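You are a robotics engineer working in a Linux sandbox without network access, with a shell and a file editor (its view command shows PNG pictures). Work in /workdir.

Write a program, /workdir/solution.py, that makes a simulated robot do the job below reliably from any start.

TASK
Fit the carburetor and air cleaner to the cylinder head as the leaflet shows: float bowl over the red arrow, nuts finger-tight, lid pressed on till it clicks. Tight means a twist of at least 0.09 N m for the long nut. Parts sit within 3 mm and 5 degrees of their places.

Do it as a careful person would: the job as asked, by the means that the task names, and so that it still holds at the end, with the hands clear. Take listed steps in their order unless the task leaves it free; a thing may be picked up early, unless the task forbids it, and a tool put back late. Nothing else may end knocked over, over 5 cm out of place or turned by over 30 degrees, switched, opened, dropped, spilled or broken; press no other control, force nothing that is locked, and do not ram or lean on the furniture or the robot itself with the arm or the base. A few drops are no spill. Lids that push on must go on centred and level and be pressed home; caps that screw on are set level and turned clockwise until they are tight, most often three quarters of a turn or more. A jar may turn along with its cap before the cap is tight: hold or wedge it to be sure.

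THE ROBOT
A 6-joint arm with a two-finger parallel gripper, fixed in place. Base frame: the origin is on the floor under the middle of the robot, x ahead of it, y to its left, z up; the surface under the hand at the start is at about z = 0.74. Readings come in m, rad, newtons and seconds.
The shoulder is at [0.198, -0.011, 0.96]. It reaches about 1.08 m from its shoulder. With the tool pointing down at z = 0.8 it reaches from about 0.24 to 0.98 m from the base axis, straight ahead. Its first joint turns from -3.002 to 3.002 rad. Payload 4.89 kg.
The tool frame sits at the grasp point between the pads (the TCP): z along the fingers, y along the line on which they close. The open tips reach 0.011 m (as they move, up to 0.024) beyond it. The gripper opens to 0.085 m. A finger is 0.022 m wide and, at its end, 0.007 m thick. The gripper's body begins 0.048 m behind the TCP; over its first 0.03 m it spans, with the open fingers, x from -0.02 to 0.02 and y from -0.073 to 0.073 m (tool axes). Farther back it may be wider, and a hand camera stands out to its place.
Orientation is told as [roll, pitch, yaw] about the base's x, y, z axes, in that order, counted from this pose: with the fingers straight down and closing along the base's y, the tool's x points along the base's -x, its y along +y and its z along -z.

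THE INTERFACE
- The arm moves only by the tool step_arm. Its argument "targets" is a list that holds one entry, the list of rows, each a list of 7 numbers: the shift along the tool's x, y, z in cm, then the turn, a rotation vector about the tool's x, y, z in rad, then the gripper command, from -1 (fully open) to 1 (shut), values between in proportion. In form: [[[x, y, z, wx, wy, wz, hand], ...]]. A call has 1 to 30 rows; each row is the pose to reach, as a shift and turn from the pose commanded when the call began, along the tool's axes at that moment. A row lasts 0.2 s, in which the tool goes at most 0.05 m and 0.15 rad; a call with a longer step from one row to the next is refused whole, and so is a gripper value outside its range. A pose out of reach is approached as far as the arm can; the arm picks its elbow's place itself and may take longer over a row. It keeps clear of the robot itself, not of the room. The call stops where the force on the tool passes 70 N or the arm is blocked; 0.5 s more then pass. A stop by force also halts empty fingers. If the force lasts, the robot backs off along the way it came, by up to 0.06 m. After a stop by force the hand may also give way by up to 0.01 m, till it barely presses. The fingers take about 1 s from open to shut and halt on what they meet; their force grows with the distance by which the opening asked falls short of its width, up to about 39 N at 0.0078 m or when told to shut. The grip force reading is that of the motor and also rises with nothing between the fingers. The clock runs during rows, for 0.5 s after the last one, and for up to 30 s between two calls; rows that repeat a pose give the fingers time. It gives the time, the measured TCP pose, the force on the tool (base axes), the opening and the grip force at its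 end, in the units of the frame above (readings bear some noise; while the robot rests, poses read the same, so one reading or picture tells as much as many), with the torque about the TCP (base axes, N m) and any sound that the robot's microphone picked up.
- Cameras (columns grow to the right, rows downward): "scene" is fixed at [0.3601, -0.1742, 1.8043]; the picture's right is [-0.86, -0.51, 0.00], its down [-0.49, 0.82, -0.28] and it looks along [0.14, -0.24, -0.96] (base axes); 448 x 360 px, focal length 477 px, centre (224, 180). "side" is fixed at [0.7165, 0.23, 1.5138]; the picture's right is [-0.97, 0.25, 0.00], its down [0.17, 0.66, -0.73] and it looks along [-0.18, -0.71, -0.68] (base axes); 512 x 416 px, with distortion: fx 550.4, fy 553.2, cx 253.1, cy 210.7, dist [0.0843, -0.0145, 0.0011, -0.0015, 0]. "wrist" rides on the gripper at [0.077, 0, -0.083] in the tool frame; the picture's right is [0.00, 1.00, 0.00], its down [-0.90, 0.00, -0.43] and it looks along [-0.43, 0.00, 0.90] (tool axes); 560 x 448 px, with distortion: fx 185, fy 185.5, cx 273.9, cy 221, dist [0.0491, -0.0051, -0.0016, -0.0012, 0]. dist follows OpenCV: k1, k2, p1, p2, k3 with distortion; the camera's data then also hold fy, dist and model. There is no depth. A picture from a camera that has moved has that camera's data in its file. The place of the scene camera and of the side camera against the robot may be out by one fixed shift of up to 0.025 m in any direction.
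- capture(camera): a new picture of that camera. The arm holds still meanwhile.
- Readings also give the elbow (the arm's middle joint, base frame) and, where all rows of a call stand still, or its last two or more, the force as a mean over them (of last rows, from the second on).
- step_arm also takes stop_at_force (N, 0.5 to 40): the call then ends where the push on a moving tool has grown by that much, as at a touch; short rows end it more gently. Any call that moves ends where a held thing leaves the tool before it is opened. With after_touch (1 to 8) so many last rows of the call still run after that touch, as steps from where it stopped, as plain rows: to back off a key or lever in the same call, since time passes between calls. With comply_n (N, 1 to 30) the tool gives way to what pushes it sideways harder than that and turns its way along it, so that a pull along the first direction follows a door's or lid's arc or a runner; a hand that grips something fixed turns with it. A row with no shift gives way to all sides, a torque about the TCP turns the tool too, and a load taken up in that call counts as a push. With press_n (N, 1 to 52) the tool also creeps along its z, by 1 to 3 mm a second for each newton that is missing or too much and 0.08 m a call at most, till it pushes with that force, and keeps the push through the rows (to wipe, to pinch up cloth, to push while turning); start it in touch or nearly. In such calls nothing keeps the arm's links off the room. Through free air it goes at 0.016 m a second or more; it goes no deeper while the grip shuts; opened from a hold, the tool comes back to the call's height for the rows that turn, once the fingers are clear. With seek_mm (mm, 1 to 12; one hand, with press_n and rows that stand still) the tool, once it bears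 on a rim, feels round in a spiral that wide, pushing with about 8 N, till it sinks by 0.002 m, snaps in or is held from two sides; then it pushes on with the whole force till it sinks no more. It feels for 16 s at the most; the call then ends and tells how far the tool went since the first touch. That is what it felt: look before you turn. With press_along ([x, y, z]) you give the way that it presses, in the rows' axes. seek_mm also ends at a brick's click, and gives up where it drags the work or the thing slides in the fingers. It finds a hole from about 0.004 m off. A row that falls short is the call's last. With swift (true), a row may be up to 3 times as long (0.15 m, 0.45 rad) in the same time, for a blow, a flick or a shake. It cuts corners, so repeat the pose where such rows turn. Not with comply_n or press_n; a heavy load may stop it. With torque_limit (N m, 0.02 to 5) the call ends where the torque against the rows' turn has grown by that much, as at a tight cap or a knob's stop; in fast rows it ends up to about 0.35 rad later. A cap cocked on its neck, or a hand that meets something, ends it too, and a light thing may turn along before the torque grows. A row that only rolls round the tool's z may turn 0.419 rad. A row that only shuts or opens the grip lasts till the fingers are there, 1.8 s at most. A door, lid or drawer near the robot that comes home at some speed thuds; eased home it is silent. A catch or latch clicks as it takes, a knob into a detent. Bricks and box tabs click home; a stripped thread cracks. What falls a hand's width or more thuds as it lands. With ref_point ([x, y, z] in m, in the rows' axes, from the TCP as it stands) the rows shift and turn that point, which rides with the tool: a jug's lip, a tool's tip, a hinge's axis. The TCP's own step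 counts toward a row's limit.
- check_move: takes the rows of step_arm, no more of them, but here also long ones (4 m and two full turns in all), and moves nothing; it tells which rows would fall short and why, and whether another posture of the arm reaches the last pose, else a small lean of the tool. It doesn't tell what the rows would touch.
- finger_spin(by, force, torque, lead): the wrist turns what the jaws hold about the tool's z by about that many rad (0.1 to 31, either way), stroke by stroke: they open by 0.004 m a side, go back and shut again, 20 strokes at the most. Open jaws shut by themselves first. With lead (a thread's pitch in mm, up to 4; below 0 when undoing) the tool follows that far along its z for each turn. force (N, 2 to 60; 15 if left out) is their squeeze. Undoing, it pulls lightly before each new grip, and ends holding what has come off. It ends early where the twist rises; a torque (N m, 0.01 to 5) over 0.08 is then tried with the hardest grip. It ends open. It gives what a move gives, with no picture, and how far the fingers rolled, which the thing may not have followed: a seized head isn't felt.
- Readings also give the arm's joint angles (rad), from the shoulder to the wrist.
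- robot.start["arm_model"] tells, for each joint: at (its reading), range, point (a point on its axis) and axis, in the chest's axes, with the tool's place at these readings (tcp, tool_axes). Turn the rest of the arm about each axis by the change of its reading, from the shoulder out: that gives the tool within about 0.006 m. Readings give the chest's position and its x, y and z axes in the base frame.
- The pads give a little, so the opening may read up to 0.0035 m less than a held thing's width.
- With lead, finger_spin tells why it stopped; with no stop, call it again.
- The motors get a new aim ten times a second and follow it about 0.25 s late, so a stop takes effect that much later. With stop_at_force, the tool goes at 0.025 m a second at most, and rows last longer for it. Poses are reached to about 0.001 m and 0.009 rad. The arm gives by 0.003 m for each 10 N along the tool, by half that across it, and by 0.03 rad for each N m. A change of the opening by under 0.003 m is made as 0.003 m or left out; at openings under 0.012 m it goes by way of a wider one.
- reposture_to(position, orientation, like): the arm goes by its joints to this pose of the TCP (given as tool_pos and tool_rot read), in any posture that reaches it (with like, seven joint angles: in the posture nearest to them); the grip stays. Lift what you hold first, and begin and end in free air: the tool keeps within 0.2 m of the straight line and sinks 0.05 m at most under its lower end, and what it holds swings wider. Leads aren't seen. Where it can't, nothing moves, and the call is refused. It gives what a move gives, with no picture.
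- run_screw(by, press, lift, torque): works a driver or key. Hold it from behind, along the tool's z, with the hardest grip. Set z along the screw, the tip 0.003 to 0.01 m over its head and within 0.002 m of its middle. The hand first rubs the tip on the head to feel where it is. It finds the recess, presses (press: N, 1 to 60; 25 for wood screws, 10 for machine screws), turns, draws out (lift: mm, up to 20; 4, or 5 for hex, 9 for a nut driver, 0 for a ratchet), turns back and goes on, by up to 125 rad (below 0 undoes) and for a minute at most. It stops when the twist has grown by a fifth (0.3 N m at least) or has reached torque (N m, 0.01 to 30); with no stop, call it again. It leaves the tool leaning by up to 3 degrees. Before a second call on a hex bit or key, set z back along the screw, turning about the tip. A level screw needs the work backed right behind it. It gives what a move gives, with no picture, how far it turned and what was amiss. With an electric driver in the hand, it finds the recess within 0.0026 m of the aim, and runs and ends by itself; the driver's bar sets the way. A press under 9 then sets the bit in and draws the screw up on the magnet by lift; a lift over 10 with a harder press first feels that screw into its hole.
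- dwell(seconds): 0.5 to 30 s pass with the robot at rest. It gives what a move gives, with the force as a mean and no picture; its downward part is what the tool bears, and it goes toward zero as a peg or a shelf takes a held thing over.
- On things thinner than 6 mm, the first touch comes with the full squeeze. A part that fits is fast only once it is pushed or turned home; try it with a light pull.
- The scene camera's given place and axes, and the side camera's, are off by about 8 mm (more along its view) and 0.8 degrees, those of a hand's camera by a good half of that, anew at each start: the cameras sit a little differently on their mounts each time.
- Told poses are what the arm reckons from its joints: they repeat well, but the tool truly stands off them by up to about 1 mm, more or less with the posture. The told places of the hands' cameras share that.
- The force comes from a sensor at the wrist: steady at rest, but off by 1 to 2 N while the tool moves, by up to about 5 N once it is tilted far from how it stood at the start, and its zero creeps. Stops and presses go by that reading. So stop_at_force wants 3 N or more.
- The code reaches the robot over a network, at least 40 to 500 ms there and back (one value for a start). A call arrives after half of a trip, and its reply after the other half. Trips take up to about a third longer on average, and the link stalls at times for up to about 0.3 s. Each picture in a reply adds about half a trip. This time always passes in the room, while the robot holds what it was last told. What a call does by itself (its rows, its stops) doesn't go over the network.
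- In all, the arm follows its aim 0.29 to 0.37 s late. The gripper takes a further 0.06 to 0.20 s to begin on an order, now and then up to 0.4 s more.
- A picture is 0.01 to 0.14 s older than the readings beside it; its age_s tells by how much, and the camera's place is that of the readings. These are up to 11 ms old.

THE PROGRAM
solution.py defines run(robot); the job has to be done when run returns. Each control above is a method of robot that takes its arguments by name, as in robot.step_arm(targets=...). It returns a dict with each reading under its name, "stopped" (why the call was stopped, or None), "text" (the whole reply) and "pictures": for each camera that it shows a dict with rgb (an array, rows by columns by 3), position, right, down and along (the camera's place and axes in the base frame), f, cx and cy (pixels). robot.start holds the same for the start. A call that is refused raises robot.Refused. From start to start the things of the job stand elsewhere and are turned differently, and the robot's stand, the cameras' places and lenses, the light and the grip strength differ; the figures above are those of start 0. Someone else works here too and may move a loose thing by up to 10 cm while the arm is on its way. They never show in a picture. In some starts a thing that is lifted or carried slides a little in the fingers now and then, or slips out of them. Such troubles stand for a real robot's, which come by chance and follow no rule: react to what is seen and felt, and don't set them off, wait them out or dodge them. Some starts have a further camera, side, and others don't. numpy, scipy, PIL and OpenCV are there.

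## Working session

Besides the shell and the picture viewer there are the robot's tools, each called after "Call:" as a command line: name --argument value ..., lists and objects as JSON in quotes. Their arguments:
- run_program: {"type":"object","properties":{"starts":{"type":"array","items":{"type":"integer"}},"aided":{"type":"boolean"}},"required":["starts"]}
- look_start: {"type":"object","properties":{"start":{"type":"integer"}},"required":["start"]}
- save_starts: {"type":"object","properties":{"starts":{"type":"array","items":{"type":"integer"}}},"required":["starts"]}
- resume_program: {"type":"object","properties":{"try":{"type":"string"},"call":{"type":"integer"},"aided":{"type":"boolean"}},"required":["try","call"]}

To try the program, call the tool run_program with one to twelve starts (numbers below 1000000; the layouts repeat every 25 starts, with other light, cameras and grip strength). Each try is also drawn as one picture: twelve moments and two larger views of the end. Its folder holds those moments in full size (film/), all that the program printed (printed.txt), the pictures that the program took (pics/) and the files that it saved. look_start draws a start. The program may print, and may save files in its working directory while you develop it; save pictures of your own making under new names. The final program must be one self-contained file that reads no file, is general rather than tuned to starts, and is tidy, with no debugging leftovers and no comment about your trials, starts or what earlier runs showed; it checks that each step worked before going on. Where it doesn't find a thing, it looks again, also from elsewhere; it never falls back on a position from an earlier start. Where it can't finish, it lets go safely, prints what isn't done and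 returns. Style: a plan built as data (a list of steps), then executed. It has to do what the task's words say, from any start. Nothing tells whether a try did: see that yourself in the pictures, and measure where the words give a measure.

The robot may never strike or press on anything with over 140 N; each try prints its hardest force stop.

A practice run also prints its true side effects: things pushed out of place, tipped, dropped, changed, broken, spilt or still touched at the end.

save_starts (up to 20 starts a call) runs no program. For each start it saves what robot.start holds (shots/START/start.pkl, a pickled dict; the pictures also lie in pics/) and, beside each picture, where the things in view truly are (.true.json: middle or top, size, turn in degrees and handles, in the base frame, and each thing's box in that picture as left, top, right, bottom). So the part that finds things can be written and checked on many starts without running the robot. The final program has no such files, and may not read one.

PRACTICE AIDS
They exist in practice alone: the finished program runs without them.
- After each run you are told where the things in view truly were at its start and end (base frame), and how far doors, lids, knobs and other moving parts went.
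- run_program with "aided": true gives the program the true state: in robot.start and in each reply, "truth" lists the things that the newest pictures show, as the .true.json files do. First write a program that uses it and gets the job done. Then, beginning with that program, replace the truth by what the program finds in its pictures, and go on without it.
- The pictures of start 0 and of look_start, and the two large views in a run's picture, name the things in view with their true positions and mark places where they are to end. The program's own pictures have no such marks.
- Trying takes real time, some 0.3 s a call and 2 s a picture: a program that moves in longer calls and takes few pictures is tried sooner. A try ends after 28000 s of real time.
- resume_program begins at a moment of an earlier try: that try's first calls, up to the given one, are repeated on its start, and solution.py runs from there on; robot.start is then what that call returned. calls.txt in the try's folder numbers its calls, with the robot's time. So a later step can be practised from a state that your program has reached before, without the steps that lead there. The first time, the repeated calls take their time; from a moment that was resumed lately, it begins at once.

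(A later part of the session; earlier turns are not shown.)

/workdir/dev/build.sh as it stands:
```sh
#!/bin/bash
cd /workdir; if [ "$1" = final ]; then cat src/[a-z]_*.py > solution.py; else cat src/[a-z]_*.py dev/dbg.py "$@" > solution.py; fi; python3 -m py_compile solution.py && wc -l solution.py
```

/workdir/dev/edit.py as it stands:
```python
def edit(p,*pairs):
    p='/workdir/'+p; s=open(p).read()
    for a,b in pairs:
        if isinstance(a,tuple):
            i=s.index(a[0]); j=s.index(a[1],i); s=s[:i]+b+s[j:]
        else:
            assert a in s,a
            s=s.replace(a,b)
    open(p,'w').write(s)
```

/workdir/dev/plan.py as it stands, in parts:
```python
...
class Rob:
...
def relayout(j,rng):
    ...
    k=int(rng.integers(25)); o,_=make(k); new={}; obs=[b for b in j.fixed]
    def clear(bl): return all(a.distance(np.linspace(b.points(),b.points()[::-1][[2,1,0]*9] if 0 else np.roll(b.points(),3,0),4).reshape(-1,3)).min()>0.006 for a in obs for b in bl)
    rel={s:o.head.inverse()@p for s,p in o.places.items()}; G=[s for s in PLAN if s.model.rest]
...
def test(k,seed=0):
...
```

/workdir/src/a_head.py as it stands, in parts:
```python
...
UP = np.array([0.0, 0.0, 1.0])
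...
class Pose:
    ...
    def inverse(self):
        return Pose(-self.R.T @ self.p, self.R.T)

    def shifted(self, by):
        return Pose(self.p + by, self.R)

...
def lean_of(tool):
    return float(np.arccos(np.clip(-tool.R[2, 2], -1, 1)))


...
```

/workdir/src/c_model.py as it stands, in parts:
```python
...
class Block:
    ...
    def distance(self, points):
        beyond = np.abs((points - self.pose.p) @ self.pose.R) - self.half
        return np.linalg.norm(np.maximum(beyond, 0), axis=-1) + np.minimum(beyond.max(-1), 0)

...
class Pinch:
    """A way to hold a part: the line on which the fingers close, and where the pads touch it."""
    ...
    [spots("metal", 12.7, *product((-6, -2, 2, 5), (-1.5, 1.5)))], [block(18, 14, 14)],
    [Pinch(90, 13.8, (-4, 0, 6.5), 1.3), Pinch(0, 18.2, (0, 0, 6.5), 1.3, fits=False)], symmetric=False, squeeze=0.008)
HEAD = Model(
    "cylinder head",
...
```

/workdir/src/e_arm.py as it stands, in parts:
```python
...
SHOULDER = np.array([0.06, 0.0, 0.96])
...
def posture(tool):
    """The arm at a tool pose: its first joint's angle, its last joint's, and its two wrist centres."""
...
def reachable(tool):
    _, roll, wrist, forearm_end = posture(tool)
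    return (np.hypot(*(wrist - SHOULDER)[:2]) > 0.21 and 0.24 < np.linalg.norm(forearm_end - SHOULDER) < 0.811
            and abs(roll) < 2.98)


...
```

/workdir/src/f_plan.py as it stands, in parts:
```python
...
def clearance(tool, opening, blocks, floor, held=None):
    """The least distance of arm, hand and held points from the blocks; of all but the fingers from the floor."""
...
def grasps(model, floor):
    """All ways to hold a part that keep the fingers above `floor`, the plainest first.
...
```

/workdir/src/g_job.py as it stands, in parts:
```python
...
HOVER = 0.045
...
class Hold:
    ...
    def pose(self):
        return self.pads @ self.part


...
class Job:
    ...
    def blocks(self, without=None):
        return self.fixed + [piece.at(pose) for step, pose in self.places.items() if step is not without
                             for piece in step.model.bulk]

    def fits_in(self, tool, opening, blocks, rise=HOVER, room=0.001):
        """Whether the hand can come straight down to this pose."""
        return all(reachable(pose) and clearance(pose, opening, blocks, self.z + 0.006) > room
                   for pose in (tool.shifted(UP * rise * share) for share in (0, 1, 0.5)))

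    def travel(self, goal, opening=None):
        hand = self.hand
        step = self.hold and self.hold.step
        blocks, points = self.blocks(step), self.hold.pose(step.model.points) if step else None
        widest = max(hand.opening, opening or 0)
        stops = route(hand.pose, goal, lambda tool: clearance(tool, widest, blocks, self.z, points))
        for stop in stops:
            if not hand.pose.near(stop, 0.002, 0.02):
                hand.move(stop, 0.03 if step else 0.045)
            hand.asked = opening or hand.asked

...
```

```bash
cd /workdir; cat > /tmp/a.py <<'EOF'
exec(open('/workdir/dev/plan.py').read().split("if __name__")[0])
import traceback
_route=route
def route(a,b,room):
    try: return _route(a,b,room)
    except Trouble:
        f=lambda p:f'{p.p.round(3)} lean {np.degrees(lean_of(p)):.0f} roll {posture(p)[1]:.2f} stretch {np.linalg.norm(posture(p)[3]-SHOULDER):.3f} room {room(p):.3f} up {[round(float(room(p.shifted(UP*z))),3) for z in (.03,.06,.1,.15)]}'
        print('FROM',f(a),'\n  TO',f(b),[x.name for x in traceback.extract_stack()[-5:-1]])
        raise
_ch=Job.choose
def ch(j,s,p,must_fit=False):
    g=_ch(j,s,p,must_fit)
    if g is None and not must_fit:
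        B=j.blocks(s); print(s.model.name,(j.head.inverse()@p).p.round(3),np.degrees((j.head.inverse()@p).yaw).round(),'r',np.hypot(*p.p[:2]).round(3))
        out=[]
        for g in grasps(s.model,j.z+.0006-p.p[2]):
            t=p@g.tool
            if reachable(t): out.append((min(clearance(t.shifted(UP*z),g.opening,B,j.z+.006) for z in (0,.022,.045)),clearance(t,g.opening,B,j.z+.006),round(np.degrees(lean_of(t))),g.width))
        print('   ',len(out),[np.round(o,4).tolist() for o in sorted(out,reverse=True)[:1]])
        return None
    return g
Job.choose=ch
for k,s in ((1,0),(1,2),(15,2),(2,10),(12,10),(14,10),(15,10),(20,10),(2,12),(16,12),(19,12)): test(k,s)
EOF
python3 /tmp/a.py
```

```text
FROM [0.883 0.164 0.851] lean 0 roll -0.16 stretch 0.740 room 0.036 up [0.065, 0.071, 0.088, 0.124] 
  TO [0.856 0.153 0.813] lean 30 roll 1.34 stretch 0.699 room 0.002 up [-0.004, 0.007, 0.019, 0.062] ['test', 'carry_out', 'take', 'travel']
long nut [0.04 0.09 0.  ] -93.0 r 0.871
    138 [[0.0082, 0.0082, 23.0, 0.0138]]
FROM [ 0.505 -0.605  0.802] lean 0 roll -0.18 stretch 0.644 room 0.028 up [0.027, 0.031, 0.039, 0.068] 
  TO [ 0.489 -0.578  0.813] lean 30 roll -0.42 stretch 0.742 room 0.007 up [-0.004, -0.001, 0.013, 0.061] ['test', 'carry_out', 'take', 'travel']
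long nut [ 0.2   -0.069  0.   ] 114.0 r 0.549
    186 [[0.0, 0.0, 30.0, 0.0182]]
long nut [0.439 0.136 0.   ] -92.0 r 0.823
    174 [[-0.0007, -0.0007, 15.0, 0.0182]]
foam pad [-0.058  0.194  0.   ] 21.0 r 0.978
    0 []
long nut [0.378 0.26  0.   ] 61.0 r 1.029
    18 [[-0.0092, -0.0092, 23.0, 0.0138]]
long nut [0.43  0.262 0.   ] 33.0 r 1.065
    0 []
long nut [0.359 0.136 0.   ] -157.0 r 0.78
    192 [[-0.0034, -0.0034, 8.0, 0.0182]]
long nut [0.38  0.049 0.   ] -141.0 r 0.615
    204 [[-0.0034, -0.0034, 8.0, 0.0138]]
foam pad [0.378 0.257 0.   ] -2.0 r 0.975
    0 []
```

```bash
cd /workdir && python3 - <<'EOF'
exec(open('dev/edit.py').read())
edit('src/c_model.py',
("[Pinch(90, 13.8, (-4, 0, 6.5), 1.3), Pinch(0, 18.2, (0, 0, 6.5), 1.3, fits=False)], symmetric=False, squeeze=0.008)",
 """[Pinch(90, 13.8, (-4, 0, 6.5), 1.3), Pinch(0, 18.2, (0, 0, 6.5), 1.3, fits=False)]
    + [Pinch(across, 15, (0, 0, 6.5), 1.3, 0.3, fits=False) for across in (75, 105)], symmetric=False, squeeze=0.008)"""))
edit('src/g_job.py',(("    def fits_in(","    def travel("),'''    def fits_in(self, tool, opening, blocks, rise=HOVER, room=0.001):
        """Whether the hand can come straight down to this pose."""
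        return (reachable(tool) and reachable(tool.shifted(UP * rise))
                and all(clearance(tool.shifted(UP * z), opening, blocks, self.z + 0.006) > room
                        for z in (0, 0.025, 0.05, 0.075, 0.1)))

'''))
edit('dev/plan.py',("def clear(bl): return all(","def clear(bl): return all(b.distance(a.pose.p)>0.015 and a.distance(b.pose.p)>0.02 for a in obs for b in bl) and all("))
EOF
OMP_NUM_THREADS=1 timeout 560 python3 dev/plan.py "range(25)" "[0,2,10,11,12]" 2>&1 | cut -c1-230 | grep -E '!!|UNRE|Error'; dev/build.sh
```

```text
15/2 8s !!long nut: there is no clear way for the arm (held False)
12/10 4s !!long nut: it cannot be reached (held False)
14/10 7s tor block:c0.70 l30 o14 | !!foam pad: it cannot be reached (held False)
15/10 5s !!long nut: it cannot be reached (held False)
5/11 5s !!long nut: it cannot be reached (held False)
5/12 12s arburetor:FETCH c2.43 l38 o14 | !!carburetor: there is no free place to set it down (held True) | long nut:FETCH c2.17 l15 o14 | long nut:FETCH c2.00 l0 o14
19/12 7s !!foam pad: it cannot be reached (held False)
1435 solution.py
```

Call:
run_program --starts '[0]' --aided true

```text
start 0: the program ran to its end; ended at 878 s after 355 calls; force stops 0; side effects: none; picture: runs/021_start0/film.png
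truly, at the start (base frame, m): port gasket middle [0.648, -0.263, 0.755], turned -125.0 degrees; insulator block middle [0.844, -0.29, 0.747], turned -170.0 degrees; carburetor gasket middle [0.702, -0.299, 0.755], turned -125.0 degrees; carburetor middle [0.54, -0.23, 0.766], turned -161.0 degrees; spacer plate middle [0.755, -0.336, 0.756], turned -125.0 degrees; air cleaner base middle [0.354, -0.468, 0.746], turned -21.0 degrees; pleated filter middle [0.525, -0.573, 0.754], turned -55.0 degrees; foam pad middle [0.211, -0.57, 0.744], turned 56.0 degrees; long nut middle [0.599, -0.481, 0.747], turned -63.0 degrees; long nut middle [0.311, -0.68, 0.747], turned 88.0 degrees; air cleaner lid middle [0.358, -0.793, 0.761], turned 115.0 degrees
truly, at the end (base frame, m): port gasket middle [0.576, -0.364, 0.805], turned -135.0 degrees; insulator block middle [0.585, -0.373, 0.812], turned -135.0 degrees; carburetor gasket middle [0.576, -0.364, 0.82], turned -134.0 degrees; carburetor middle [0.566, -0.357, 0.847], turned -135.0 degrees; spacer plate middle [0.577, -0.364, 0.875], turned -135.0 degrees; air cleaner base middle [0.577, -0.365, 0.883], turned 45.0 degrees; pleated filter middle [0.525, -0.573, 0.754], turned -55.0 degrees; foam pad middle [0.211, -0.57, 0.744], turned 56.0 degrees; long nut middle [0.599, -0.481, 0.747], turned -63.0 degrees; long nut middle [0.592, -0.349, 0.89], turned 62.0 degrees; air cleaner lid middle [0.358, -0.793, 0.761], turned 115.0 degrees; gasket stand middle [0.702, -0.299, 0.747], turned -125.0 degrees; carburetor leaflet middle [0.794, -0.634, 0.873], turned -135.0 degrees
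port gasket: fitted
insulator block: fitted
carburetor gasket: fitted
carburetor: fitted
spacer plate: fitted
air cleaner base: fitted
long nut: it is not home
long nut: it is no longer where it was seen
long nut: it is no longer where it was seen
long nut: it is no longer where it was seen
Stopped: the long nut could not be fitted.  Not done: long nut, long nut, pleated filter, foam pad, air cleaner lid.
```

```bash
cd /workdir; grep -v "there (" runs/021_start0/dbg.txt | cut -c1-170 | tail -62
```

```text
[184s p26]    hold (-0.0 0.1) -0.001 share 0.73 0.73 n=243 TRUE (1.1 12.0 7.4) tilt 0
[207s p26]   let go (0.2 0.1 97.9) rv(-0.001 0.002 -0.001)
[219s p28]   SEATED insulator block (0.5 0.1 65.5) rv(0.012 0.000 -0.000) 0.68 TRUE (585.0 -373.0 812.0) yaw -135 tilt 0
[225s p29] spot carburetor gasket 1 (703.0 -299.1 754.6) rv(0.000 0.000 0.969) 0.94 TRUE (702.0 -299.0 755.0) yaw -125 tilt 0
[225s p29]   choose (True, 0.0, 0.0614, 'lean', 0.0)
[240s p31]    grip 0.0574 -> 0.0612 17.3 [0.1, -0.4, -0.2]
[243s p33]    hold (0.1 -0.0) -0.007 share 0.82 0.82 n=164 TRUE (-1.2 0.0 0.1) tilt 0
[252s p34]    hold (0.1 0.0) -0.004 share 0.87 0.87 n=164 TRUE (-1.6 -0.0 0.6) tilt 0
[272s p34]   let go (-0.1 -0.1 109.5) rv(0.005 0.009 -3.138)
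[284s p36]   SEATED carburetor gasket (0.0 -0.5 79.8) rv(-0.009 -0.012 -3.133) 0.84 TRUE (576.0 -364.0 820.0) yaw -134 tilt 0
[292s p37] spot carburetor 1 (547.4 -241.4 740.4) rv(-0.000 0.000 -2.816) 0.9 TRUE (540.0 -230.0 766.0) yaw -161 tilt 0
[292s p37]   choose (True, 0.0, 0.0588, 'lean', 0.0)
[313s p39]    grip 0.0548 -> 0.0589 19.1 [-0.5, -0.6, -0.2]
[316s p41]    hold (-0.0 0.0) -0.002 share 0.82 0.82 n=158 TRUE (4.1 -12.7 26.1) tilt 0
[323s p42]    hold (-0.2 0.1) -0.003 share 0.87 0.87 n=158 TRUE (3.7 -13.1 26.6) tilt 0
[347s p42]   let go (0.0 -0.2 81.3) rv(-0.001 0.004 0.004)
[359s p44]   SEATED carburetor (0.3 0.1 81.0) rv(-0.002 -0.007 -0.007) 0.83 TRUE (566.0 -357.0 847.0) yaw -135 tilt 0
[366s p45] spot spacer plate 1 (756.6 -335.9 754.4) rv(0.000 0.000 0.970) 0.9 TRUE (756.0 -336.0 756.0) yaw -125 tilt 0
[366s p45]   choose (True, 0.0, 0.0588, 'lean', 0.0)
[380s p47]    grip 0.0548 -> 0.0589 16.9 [-0.2, 0.4, -0.4]
[383s p49]    hold (0.0 0.0) -0.004 share 0.73 0.73 n=163 TRUE (-1.4 1.0 2.6) tilt 0
[389s p50]    hold (0.0 0.1) -0.004 share 0.77 0.77 n=163 TRUE (-0.6 0.6 2.2) tilt 0
[408s p50]   let go (-0.2 0.2 136.3) rv(-0.010 -0.008 3.141)
[420s p52]   SEATED spacer plate (-0.9 -0.2 133.1) rv(-0.005 -0.021 -3.136) 0.78 TRUE (577.0 -364.0 875.0) yaw -135 tilt 0
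[427s p53] spot air cleaner base 1 (355.6 -467.9 739.8) rv(-0.000 -0.000 2.784) 0.81 TRUE (354.0 -468.0 746.0) yaw -21 tilt 0
[427s p53]   choose (True, 0.03, 0.06, 'lean', 0.0)
[449s p55]    grip 0.056 -> 0.06 18.1 [-0.3, 0.0, -0.5]
[452s p57]    hold (-0.0 0.0) -0.000 share 0.83 0.83 n=417 TRUE (1.7 0.1 6.3) tilt 0
[461s p58]    hold (-0.0 -0.0) 0.002 share 0.72 0.72 n=417 TRUE (0.2 -1.3 6.3) tilt 1
[474s p58]     reply: stopped in row 3: touch as was asked; the co   (0.4 -0.1 151.4) [-0.7, -0.5, 0.6] 0.06
[477s p59]    hold (-0.0 -0.0) 0.003 share 0.71 0.71 n=417 TRUE (0.6 -0.7 5.6) tilt 0
[488s p59]     reply: stopped in row 3: touch as was asked; the co   (-0.4 -0.2 152.0) [0.2, -0.1, -0.6] 0.06
[491s p60]    hold (-0.1 0.0) 0.002 share 0.71 0.71 n=417 TRUE (0.6 -1.3 6.1) tilt 1
[503s p60]     reply: stopped in row 4: touch as was asked; the co   (-1.3 -0.0 151.8) [-0.2, -0.5, -0.5] 0.06
[505s p61]    hold (-0.1 0.1) 0.002 share 0.69 0.69 n=417 TRUE (0.9 -1.4 6.1) tilt 1
[524s p61]   let go (1.1 -0.1 137.2) rv(-0.003 0.003 0.003)
[535s p63]   SEATED air cleaner base (-0.1 0.6 136.9) rv(0.001 0.003 0.009) 0.60 TRUE (577.0 -365.0 883.0) yaw 45 tilt 0
[543s p64] spot long nut 1 (312.6 -677.1 740.7) rv(-0.000 -0.000 1.568) 0.54 TRUE (311.0 -680.0 747.0) yaw 88 tilt 93
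[543s p64]   choose (True, 0.77, 0.0138, 'lean', 0.39)
[562s p66]    grip 0.0058 -> 0.014 29.1 [-1.2, -1.0, 0.1]
[565s p68]    hold (-0.0 0.1) 0.004 share 0.70 0.70 n=94 TRUE (-2.0 1.2 5.8) tilt 93
[576s p69]    hold (-0.1 -0.0) 0.006 share 0.67 0.67 n=94 TRUE (-2.3 1.4 6.7) tilt 174
[587s p69]     reply: stopped in row 4: touch as was asked; the co   (-22.1 -0.5 150.3) [2.8, 0.5, -0.6] 0.014
[590s p70]    hold (-0.1 -0.1) 0.003 share 0.69 0.69 n=94 TRUE (-2.6 1.2 6.7) tilt 173
[602s p70]     reply: stopped in row 3: touch as was asked; the co   (-21.7 0.2 151.0) [3.3, 0.0, 0.3] 0.014
[604s p71]    hold (-0.1 -0.1) 0.005 share 0.67 0.67 n=94 TRUE (-2.1 1.7 6.1) tilt 174
[619s p71]   let go (-22.1 -1.0 147.8) rv(0.000 -0.000 -0.523)
[630s p73]   SEATED long nut (-21.6 -0.2 147.6) rv(0.011 0.037 -0.522) 0.44 TRUE (591.0 -349.0 896.0) yaw 103 tilt 180
[712s p73]     reply:   18.326 (591.8 -348.3 916.5) [-0.7, -0.3, -0.9] 0.0221
[775s p73]     reply:   15.708 (591.6 -348.6 914.8) [-0.3, 0.1, -0.3] 0.0221
[811s p73]     reply: the twist at the wrist rose to the torque as  3.997 (591.6 -348.5 914.3) [-0.6, 0.0, -0.3] 0.0216
[824s p75]   NOT SEATED long nut (-21.4 -0.2 157.1) rv(0.009 0.009 -0.523) 0.41 TRUE (592.0 -349.0 890.0) yaw 62 tilt 180
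[824s p75] !! TROUBLE carry_out it is not home
[828s p75]   choose (True, 0.77, 0.0138, 'lean', 1.24)
[846s p77]    NOT THERE (593.8 -355.4 906.3) rv(-1.456 1.097 1.355) 0.24 TRUE (592.0 -349.0 890.0) yaw 62 tilt 180
[846s p77] !! TROUBLE take it is no longer where it was seen
[849s p77]   choose (True, 0.77, 0.0138, 'lean', 1.24)
[860s p79]    NOT THERE (594.7 -355.1 906.9) rv(-1.464 1.077 1.339) 0.23 TRUE (592.0 -349.0 890.0) yaw 62 tilt 180
[860s p79] !! TROUBLE take it is no longer where it was seen
[863s p79]   choose (True, 0.77, 0.0138, 'lean', 1.24)
[875s p81]    NOT THERE (594.5 -355.2 906.7) rv(-1.469 1.066 1.331) 0.27 TRUE (592.0 -349.0 890.0) yaw 62 tilt 180
[875s p81] !! TROUBLE take it is no longer where it was seen
```

```bash
cd /workdir; wc -l src/*.py dev/dbg.py; cat src/g_job.py
```

```text
  118 src/a_head.py
  149 src/b_view.py
  242 src/c_model.py
  166 src/d_find.py
  109 src/e_arm.py
   94 src/f_plan.py
  464 src/g_job.py
   93 dev/dbg.py
 1435 total
# ---------------------------------------------------------------- the plan

@dataclass(eq=False)
class Step:
    model: Model
    seat: float                 # mm over the bench: where its underside comes to rest when set on
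    entry: float                # mm: where its underside meets the studs or the lip that guide it
    x: float = 0.0              # mm along the studs
    on_base: bool = False       # guided by the air cleaner base, not by the studs
    finish: str = ""            # what is done once it is set on


PLAN = [
    Step(PORT_GASKET, PORT_Z, STUD_TIP_Z),
    Step(INSULATOR, 65.5, STUD_TIP_Z),
    Step(CARB_GASKET, 79.5, STUD_TIP_Z),
    Step(CARBURETOR, 81, STUD_TIP_Z),
    Step(SPACER, 133, STUD_TIP_Z),
    Step(BASE, 137, STUD_TIP_Z),
    Step(NUT, 147, STUD_TIP_Z, x=-STUD_X, finish="tighten"),
    Step(NUT, 147, STUD_TIP_Z, x=STUD_X, finish="tighten"),
    Step(FILTER, 141, 149, on_base=True),
    Step(FOAM, 169, 174, on_base=True),
    Step(LID, 142.5, 149, on_base=True, finish="press"),
]
BASE_STEP = PLAN[5]
FLOOR_Z = 141                   # mm: the floor of the base, on which the nuts and the lid end
HOVER = 0.045
LIKE = 0.33                     # a likeness above this counts as found
NUT_TORQUE = 0.16
TRIES = 4
SLIDES = [Pose(MM * np.array([x, 0, z]), turn([0, angle, 0]))
          for x, z, angle in product((0, -4, 4, -8, 8), (0, 4, 8), (0, -0.15, 0.15, -0.3, 0.3))]
MISFITS = [Pose(MM * np.array([x, y, z]), turn([roll, pitch, 0])) for x, y, z, roll, pitch in
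           [(x, y, 0, 0, 0) for x, y in product((0, -5, 5, -10, 10), (0, -5, 5))]
           + [(0, 0, 4, roll, pitch) for roll, pitch in ((0.16, 0), (-0.16, 0), (0, 0.07), (0, -0.07))]
           + [(0, 0, z, 0, 0) for z in (4, 8, 12, 16)]]


@dataclass
class Hold:
    """A part in the fingers."""
    step: Step
    grasp: Grasp
    pads: Pose                  # in the tool frame: where the pads met the part; it goes along if the part slides
    part: Pose                  # in the frame `pads`
    outline: Edges              # in the frame `pads`: what the hand camera saw of the part when it was gripped

    @property
    def pose(self):
        return self.pads @ self.part


# ---------------------------------------------------------------- the job

class Job:
    def __init__(self, robot):
        self.hand = Hand(robot)
        scene = robot.start["pictures"]["scene"]
        along = np.array(scene["along"])
        self.middle = scene["position"] + along * (BENCH_Z - scene["position"][2]) / along[2]
        self.z = BENCH_Z
        self.bench = None       # its colour
        self.head = None
        self.fixed = []         # blocks of what stays in place
        self.places = {}        # step: where its part was last seen
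        self.done = []
        self.hold = None
        self.overview = []
        self.area = None        # the outline of the bench's part that the job's things stood on

    # ---- moving

    def blocks(self, without=None):
        return self.fixed + [piece.at(pose) for step, pose in self.places.items() if step is not without
                             for piece in step.model.bulk]

    def fits_in(self, tool, opening, blocks, rise=HOVER, room=0.001):
        """Whether the hand can come straight down to this pose."""
        return (reachable(tool) and reachable(tool.shifted(UP * rise))
                and all(clearance(tool.shifted(UP * z), opening, blocks, self.z + 0.006) > room
                        for z in (0, 0.025, 0.05, 0.075, 0.1)))

    def travel(self, goal, opening=None):
        hand = self.hand
        step = self.hold and self.hold.step
        blocks, points = self.blocks(step), self.hold.pose(step.model.points) if step else None
        widest = max(hand.opening, opening or 0)
        stops = route(hand.pose, goal, lambda tool: clearance(tool, widest, blocks, self.z, points))
        for stop in stops:
            if not hand.pose.near(stop, 0.002, 0.02):
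                hand.move(stop, 0.03 if step else 0.045)
            hand.asked = opening or hand.asked

    def view(self, point, distance, swing=0.0, slant=0.0):
        blocks = self.blocks()
        for tool in viewpoints(point, distance, swing, slant):
            if reachable(tool) and clearance(tool, FULL_OPENING, blocks, self.z) > 0.012:
                self.travel(tool, FULL_OPENING)
                return self.hand.look()
        raise Trouble("there is no place to look from")

    # ---- looking

    def sweep(self, radius, z, offsets, swing=0.0):
        """Pictures from a row of places across the bench."""
        ahead, views = bearing(self.middle), []
        for offset in offsets:
            tool = Pose(heading(ahead) * radius + heading(ahead + np.pi / 2) * offset + UP * z, tool_axes(ahead + swing))
            if reachable(tool) and clearance(tool, FULL_OPENING, self.blocks(), self.z) > 0.012:
                self.travel(tool, FULL_OPENING)
                views.append(self.hand.look())
        return views

    def whole_bench(self):
        return Sheet(self.middle + heading(bearing(self.middle)) * 0.04, 0.42, 0.7, 0.002, bearing(self.middle))

    def survey(self):
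        """Calibrates the hand camera, and finds the head, the leaflet and the parts."""
        hand, ahead = self.hand, bearing(self.middle)
        radius = np.clip(np.hypot(*self.middle[:2]), 0.6, 0.72)
        views = self.sweep(radius, 1.04, (-0.36, -0.18, 0, 0.18, 0.36))
        spot = heading(ahead) * (radius - 0.1) + UP * BENCH_Z
        for swing, lean, height in ((1.45, 0, 0.3), (0, -0.5, 0.34), (-1.45, 0, 0.3), (0, 0.3, 0.3)):
            axes = tool_axes(ahead + swing, lean)
            sight = axes @ [-np.sin(0.3), 0, np.cos(0.3)]
            place = spot + sight * height / sight[2] - axes @ CAMERA_IN_TOOL
            self.travel(Pose(at_height(place, max(place[2], 0.97)), axes))
            views.append(hand.look())
        hand.fix, self.z = calibrate(views[1:4] + views[5:], spot + heading(ahead) * 0.1)
        for view in views:
            view.correct(hand.fix)
        self.overview, self.bench = views, bench_colour(views[:5], self.middle, self.z)
        sheet = self.whole_bench()
        self.head = self.spot(HEAD, views, sheet)
        if self.head is None:
            self.head = self.spot(HEAD, self.sweep(radius - 0.15, 1.04, (0.4, 0.13, -0.13, -0.4), 0.8), sheet)
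        if self.head is None:
            raise Trouble("the cylinder head was not found")
        self.fixed = [piece.at(self.head) for piece in HEAD.bulk]
        for score, pose in search(LEAFLET, views, sheet, self.z, self.bench, 3)[:2]:
            if score > 0.4 and pose.R[:, 1] @ heading(ahead) > 0:
                self.fixed += [piece.at(pose) for piece in LEAFLET.bulk]
        for step in sorted(PLAN, key=lambda step: step.model is NUT):
            self.locate(step, views, sheet)
        self.fixed += [STAND.at(pose) for step, pose in self.places.items() if step.model.rest]
        self.area = cv2.convexHull(np.float32([pose.p[:2] for pose in (self.head, *self.places.values())]))
        close = [self.view(self.head(UP * STUD_TIP_Z * MM), 0.14, swing) for swing in (-1.4, 1.4, 0)]
        self.head, like = likeness(HEAD, self.head, close, self.bench, LYING)
        if like < LIKE:
            raise Trouble("the cylinder head could not be measured")

    def spot(self, model, views, sheet, avoid=()):
        """The pose of the model on the sheet, or None."""
        found = [(0.0, None)]
        for rest in {model.rest, 0.0}:
            guesses = [guess for _, guess in search(model, views, sheet, self.z + rest, self.bench, 12)
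                       if all(piece.distance(guess.p + UP * 0.006) > 0 for piece in avoid)]
            found += [likeness(model, guess, views, self.bench, LYING)[::-1] for guess in guesses[:4]]
        like, pose = max(found, key=lambda entry: entry[0])
        return pose if like > (LIKE if len(views) < 4 else LIKE / 2) else None

    def locate(self, step, views, sheet):
        """Notes where the step's part is on the sheet, as well as pictures from afar can tell."""
        self.places.pop(step, None)
        if step.model is NUT:
            specks = [speck for speck in bright_specks(views, sheet, self.z + 0.009)
                      if all(piece.distance(speck) > 0.008 for piece in self.blocks())]
            pose = Pose.flat(at_height(specks[0], self.z), 0) if specks else None
        else:
            pose = self.spot(step.model, views, sheet)
        if pose is not None:
            self.places[step] = pose

    def look_closely(self, step, around, radius, swings):
        """Looks for the step's part round a point, and notes its pose."""
        views = [self.view(at_height(around, self.z), 0.13 + radius, swing) for swing in swings]
        others = [piece.at(pose) for other, pose in self.places.items() if other is not step for piece in other.model.bulk]
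        pose = self.spot(step.model, views, Sheet(around, radius + 0.07, radius + 0.07, 0.001), others)
        if pose is not None:
            self.places[step] = pose
        return pose is not None

    def find(self, step):
        """Looks where the part was last seen, then round about, then all over the bench."""
        if step in self.places:
            around = self.places[step].p
            if self.look_closely(step, around, 0.02, (0,)) or self.look_closely(step, around, 0.1, (-1.2, 0, 1.2)):
                return
        for radius, z, swing in ((0.72, 0.98, 0.0), (0.5, 0.98, 0.0), (0.62, 1.04, 1.2)):
            self.locate(step, self.sweep(radius, z, np.arange(-0.54, 0.55, 0.18), swing), self.whole_bench())
            if step in self.places and self.look_closely(step, self.places[step].p, 0.02, (0.8, 0)):
                return
        raise Trouble("it was not found")

    def measure_hold(self):
        """Looks whether the part has slid in the fingers, and gives its pose in the tool frame."""
        hold, hand = self.hold, self.hand
        views = [hand.look()]
        pads, share = fit(hold.outline, hand.pose @ hold.pads, views, SLIDING)
        if share < 0.6:
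            slid, slid_share = best_fit(hold.outline, hand.pose @ hold.pads, SLIDES, views, SLIDING)
            if slid_share > share + 0.2:
                pads, share = slid, slid_share
        if share < 0.3 or not hand.gripping:
            raise Trouble("it is not seen in the fingers")
        hold.pads = hand.pose.inverse() @ pads
        return hold.pose

    # ---- choosing

    def seat(self, step, z=None):
        frame = self.head
        if step.on_base:
            frame = Pose.flat(at_height(self.places[BASE_STEP].p, self.head.p[2]), self.places[BASE_STEP].yaw)
        return frame @ Pose.flat(MM * np.array([step.x, 0, z or step.seat]), 0)

    def goals(self, step):
        """The poses in which the part is in its place."""
        if step.model is NUT:
            return [self.seat(step) @ Pose.flat((0, 0, 0), yaw) @ NUT_LYING.inverse() for yaw in np.arange(24) * np.pi / 12]
        return [self.seat(step), self.seat(step) @ HALF_TURN][:1 + step.model.symmetric]

    def release_pose(self, step, goal, held):
        """As low as the hand can bring the part, before its fingers meet the stack or its palm the studs."""
        tool, fingers = goal @ held.inverse(), finger_balls(self.hand.opening)
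        lowest = (tool(fingers[:, :3])[:, 2] - fingers[:, 3]).min()
        stack = self.head.p[2] + MM * (FLOOR_Z if step.finish else step.seat)
        return tool.shifted(UP * max(0, stack + 0.0007 - lowest, self.head.p[2] + MM * (STUD_TIP_Z - 30) - tool.p[2]))

    def best_goal(self, step, held, opening):
        """The cost and the pose of the best way to set on a part that is held like this, or None."""
        blocks, found = self.blocks(step), []
        for goal in self.goals(step):
            tool = self.release_pose(step, goal, held)
            rise = (goal @ held.inverse()).p[2] + MM * (self.clear_height(step) - step.seat) - tool.p[2]
            if (lean_of(tool) < (1.3 if step.model is NUT else 0.56)
                    and self.fits_in(tool.shifted(UP * 0.002), opening, blocks, rise)):
                found.append((0.4 * lean_of(tool) ** 2 + strain(tool), goal))
        return min(found, key=lambda entry: entry[0], default=None)

    def clear_height(self, step):
        """In mm: the height at which the part's underside passes over all that is on the head."""
        tops = [self.places[other](other.model.points)[:, 2].max() for other in self.done]
        return max([STUD_TIP_Z] + [(top - self.head.p[2]) / MM for top in tops]) + 12

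    def choose(self, step, pose, must_fit=False):
        """The best grasp on the part at this pose: one that can set it on, else one that can move it."""
        blocks, best = self.blocks(step), (np.inf, None)
        for grasp in grasps(step.model, self.z + 0.0006 - pose.p[2]):
            if grasp.cost > best[0]:
                break
            if (grasp.fits or not must_fit) and self.fits_in(pose @ grasp.tool, grasp.opening, blocks,
                                                             room=0.012 if must_fit else 0.001):
                goal = grasp.fits and self.best_goal(step, grasp.tool.inverse(), grasp.opening)
                if goal or not must_fit:
                    cost = grasp.cost + (goal[0] if goal else 2.0)
                    best = min(best, (cost, replace(grasp, fits=bool(goal), cost=cost)), key=lambda entry: entry[0])
        return best[1]

    def free_place(self, step, held):
        """A bare place on the bench where the part can be set down, and taken well from there."""
        here, blocks = self.hand.pose @ held, self.blocks(step)
        points = Sheet(self.middle, 0.5, 0.5, 0.03)
        points = points.point(points.cells, self.z).reshape(-1, 3)
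        size = np.linalg.norm(step.model.points[:, :2], axis=1).max() + 0.02
        for point in points[np.argsort(np.linalg.norm(points - here.p, axis=1))]:
            if (not 0.4 < np.hypot(*(point - SHOULDER)[:2]) < 0.84
                    or cv2.pointPolygonTest(self.area, tuple(map(float, point[:2])), True) < -0.03
                    or any(piece.distance(point) < size for piece in blocks)):
                continue
            disc = Sheet(point, size, size, 0.008)
            colours = colours_at(disc.point(disc.cells, self.z).reshape(-1, 3), self.overview, self.bench)
            if not len(colours) or np.mean(np.any(np.abs(colours) > (0.55, 0.16, 0.16), 1)) > 0.03:
                continue
            for turned in sorted(np.radians(np.arange(-180, 180, 30)), key=abs):
                pose = Pose.flat(point, here.yaw + turned)
                if self.fits_in(pose @ held.inverse(), self.hold.grasp.opening, blocks, room=0.004):
                    grasp = self.choose(step, pose, must_fit=True)
                    if grasp and grasp.cost < (0.9 if step.model is NUT else 0.1):
                        return pose
        raise Trouble("there is no free place to set it down")

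    # ---- handling

    def still_there(self, step, distance, angle):
        """Looks at the part from where the hand is, and tells whether it lies as it was noted."""
        before = self.places[step]
        pose, like = likeness(step.model, before, [self.hand.look()], self.bench, LYING)
        if like > LIKE:
            self.places[step] = pose
        return like > LIKE and pose.near(before, distance, angle)

    def take(self, step):
        hand, model = self.hand, step.model
        if step not in self.places or self.places[step].p[2] < self.head.p[2] + MM * PORT_Z / 2:
            self.find(step)
        grasp = self.choose(step, self.places[step])
        if grasp is None:
            raise Trouble("it cannot be reached")
        self.travel((self.places[step] @ grasp.tool).shifted(UP * HOVER), grasp.opening)
        if not self.still_there(step, 0.006, 0.15):
            raise Trouble("it is no longer where it was seen")
        tool = self.places[step] @ grasp.tool
        touched = hand.move(tool.shifted(UP * 0.006), 0.004, touch=5) or hand.creep(tool)
        if (touched and hand.pose.p[2] > tool.p[2] + 0.002) or not self.still_there(step, 0.003, 0.1):
            raise Trouble("it is no longer where it was seen")
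        hand.grip(grasp.width - model.squeeze)
        if not hand.gripping:
            raise Trouble("the fingers missed it")
        view, pads = hand.look(), Pose.flat(UP * (tip_reach(hand.opening) - 0.004), 0)
        held = grasp.tool.inverse().shifted(hand.pose.inverse()(self.places[step](grasp.tool.p)) * [1, 0, 1])
        outline = traced(model.edges.narrowed(model.squash), hand.pose @ held, view, hand.pose @ pads)
        self.hold, hand.carrying = Hold(step, grasp, pads, pads.inverse() @ held, outline), True
        hand.rise(HOVER)
        self.measure_hold()

    def let_go(self):
        hand, hold = self.hand, self.hold
        self.places[hold.step] = hand.pose @ hold.pose
        self.hold, hand.carrying = None, False
        hand.grip(hold.grasp.width + 0.011)

    def set_down(self, step):
        """Puts the held part on a free place of the bench."""
        hand = self.hand
        place = self.free_place(step, self.hold.pose)
        self.travel((place @ self.hold.pose.inverse()).shifted(UP * HOVER))
        tool = place @ self.measure_hold().inverse()
        if not hand.move(tool.shifted(UP * 0.005), 0.004, touch=4):
            hand.creep(tool.shifted(-UP * 0.001), touch=3)
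        self.let_go()
        hand.rise(HOVER)

    def set_on(self, step):
        """Brings the held part over its place, feels it onto its guides, lowers it and lets go."""
        hand = self.hand
        choice = self.best_goal(step, self.hold.pose, self.hold.grasp.opening)
        if choice is None:
            raise Trouble("it sits badly in the fingers")
        goal = choice[1]

        def tool_at(z, aside=0.0):
            return goal.shifted(UP * MM * (z - step.seat) + aside) @ self.hold.pose.inverse()

        self.travel(tool_at(self.clear_height(step)))
        for along, across in MM * np.array([(0, 0), (0, 0), (1, 0), (-1, 0), (0, 1), (0, -1), (2, 0), (-2, 0), (0, 2), (0, -2)]):
            self.measure_hold()
            sideways = heading(bearing(hand.pose.R[:, 1]))
            aside = across * sideways + along * np.cross(UP, sideways)
            hand.move(Pose(at_height(tool_at(0, aside).p, max(hand.pose.p[2], tool_at(step.entry + 8).p[2])), tool_at(0).R))
            touched = hand.move(tool_at(step.entry + 8, aside), 0.002, touch=4) or hand.creep(tool_at(step.entry - 3, aside))
            if not touched or hand.pose.p[2] < tool_at(step.entry - 2).p[2]:
                break
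            hand.move(tool_at(self.clear_height(step), aside), 0.005)
        else:
            raise Trouble("it does not go on")
        lowest = self.release_pose(step, goal, self.hold.pose).p[2]
        for stop_short in (0.004, 0.0, 0.0):
            if hand.pose.p[2] > lowest + stop_short + 0.001:
                hand.move(Pose(at_height(hand.pose.p, lowest + stop_short), hand.pose.R), 0.002 if stop_short else 0.001, touch=5)
        self.let_go()
        hand.rise(max(0.03, self.head.p[2] + MM * (self.clear_height(step) + 30) - hand.pose.p[2]))

    def seated(self, step, z):
        """Looks whether the part is in its place with its underside at height z (mm), and notes its pose."""
        model = step.model
        expected = min(self.goals(step), key=lambda goal: goal.gap_to(self.places[step])[1])
        self.places[step] = expected = expected.shifted(UP * MM * (z - step.seat))
        top = at_height(expected.p, expected(model.points)[:, 2].max())
        views = [self.view(top, 0.15, swing, 0.4) for swing in (-0.9, 0.9)]
        upright = expected @ NUT_LYING if model is NUT else expected
        offsets = [expected.inverse() @ upright @ misfit @ upright.inverse() @ expected for misfit in MISFITS]
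        pose, share = best_fit(model.edges, expected, offsets, views, STACKED)
        if share * np.sqrt(colour_match(model, pose, views, self.bench)) < LIKE:
            self.places[step] = Pose.flat(at_height(expected.p, self.z), 0)
            return False
        self.places[step] = pose
        return pose.near(expected, 0.002, 0.08) and (model is NUT or (expected.inverse() @ pose).tilt < 0.04)

    def tighten(self, step):
        hand = self.hand
        nut = self.places[step] @ NUT_LYING
        ahead = bearing(nut.p - SHOULDER)
        tool = Pose(self.seat(step)(UP * (0.008 + tip_reach(0.012))), tool_axes(ahead + wrap(nut.yaw - ahead, np.pi / 3)))
        self.travel(tool.shifted(UP * 0.025), 0.024)
        hand.move(tool.shifted(UP * 0.008), 0.004, touch=5)
        hand.creep(tool)
        for _ in range(6):
            hand.note(hand.robot.finger_spin(by=31, torque=NUT_TORQUE, lead=1.0))
            hand.asked = hand.opening
            if "twist" in hand.reply["text"]:
                break
        else:
            raise Trouble("it does not get tight")
        hand.grip(0.024)
        hand.rise(0.035)

    def press(self, step):
        hand = self.hand
        top = self.places[step](UP * step.model.points[:, 2].max())
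        tool = Pose(top + UP * tip_reach(0.03), tool_axes(self.head.yaw + np.pi / 2))
        self.travel(tool.shifted(UP * 0.02), 0.03)
        hand.move(tool.shifted(-UP * 0.008), 0.001, touch=4)
        for force in (20, 35, 50, 52):
            hand.follow([hand.pose] * 10, press_n=force)
            if "heard" in hand.reply["text"]:
                break
        else:
            hand.rise(0.04)
            raise Trouble("it does not click")
        hand.rise(0.04)

    def carry_out(self, step):
        """One go at a step.  A part that cannot be set on as it is held is only brought to a better place."""
        self.take(step)
        if not self.hold.grasp.fits:
            self.set_down(step)
            return False
        self.set_on(step)
        if not self.seated(step, step.seat):
            raise Trouble("it is not in its place")
        if step.finish:
            getattr(self, step.finish)(step)
            if not self.seated(step, FLOOR_Z):
                raise Trouble("it is not home")
        return True

    def recover(self, step):
        """Gets the hand empty and clear."""
        hand = self.hand
        if self.hold and hand.gripping:
            try:
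                self.set_down(step)
                return
            except Trouble as trouble:
                print(f"{step.model.name}: {trouble}")
        if self.hold:
            self.let_go()
            self.places[step] = Pose.flat(at_height(self.places[step].p, self.z), 0)
        hand.rise(HOVER)

    def run(self):
        self.survey()
        for step in PLAN:
            for _ in range(TRIES):
                try:
                    if self.carry_out(step):
                        break
                except Trouble as trouble:
                    print(f"{step.model.name}: {trouble}")
                    self.recover(step)
            else:
                raise Trouble(f"the {step.model.name} could not be fitted")
            self.done.append(step)
            print(f"{step.model.name}: fitted")


def run(robot):
    job = Job(robot)
    try:
        job.run()
    except Trouble as trouble:
        print(f"Stopped: {trouble}.  Not done: {', '.join(step.model.name for step in PLAN if step not in job.done)}.")
```

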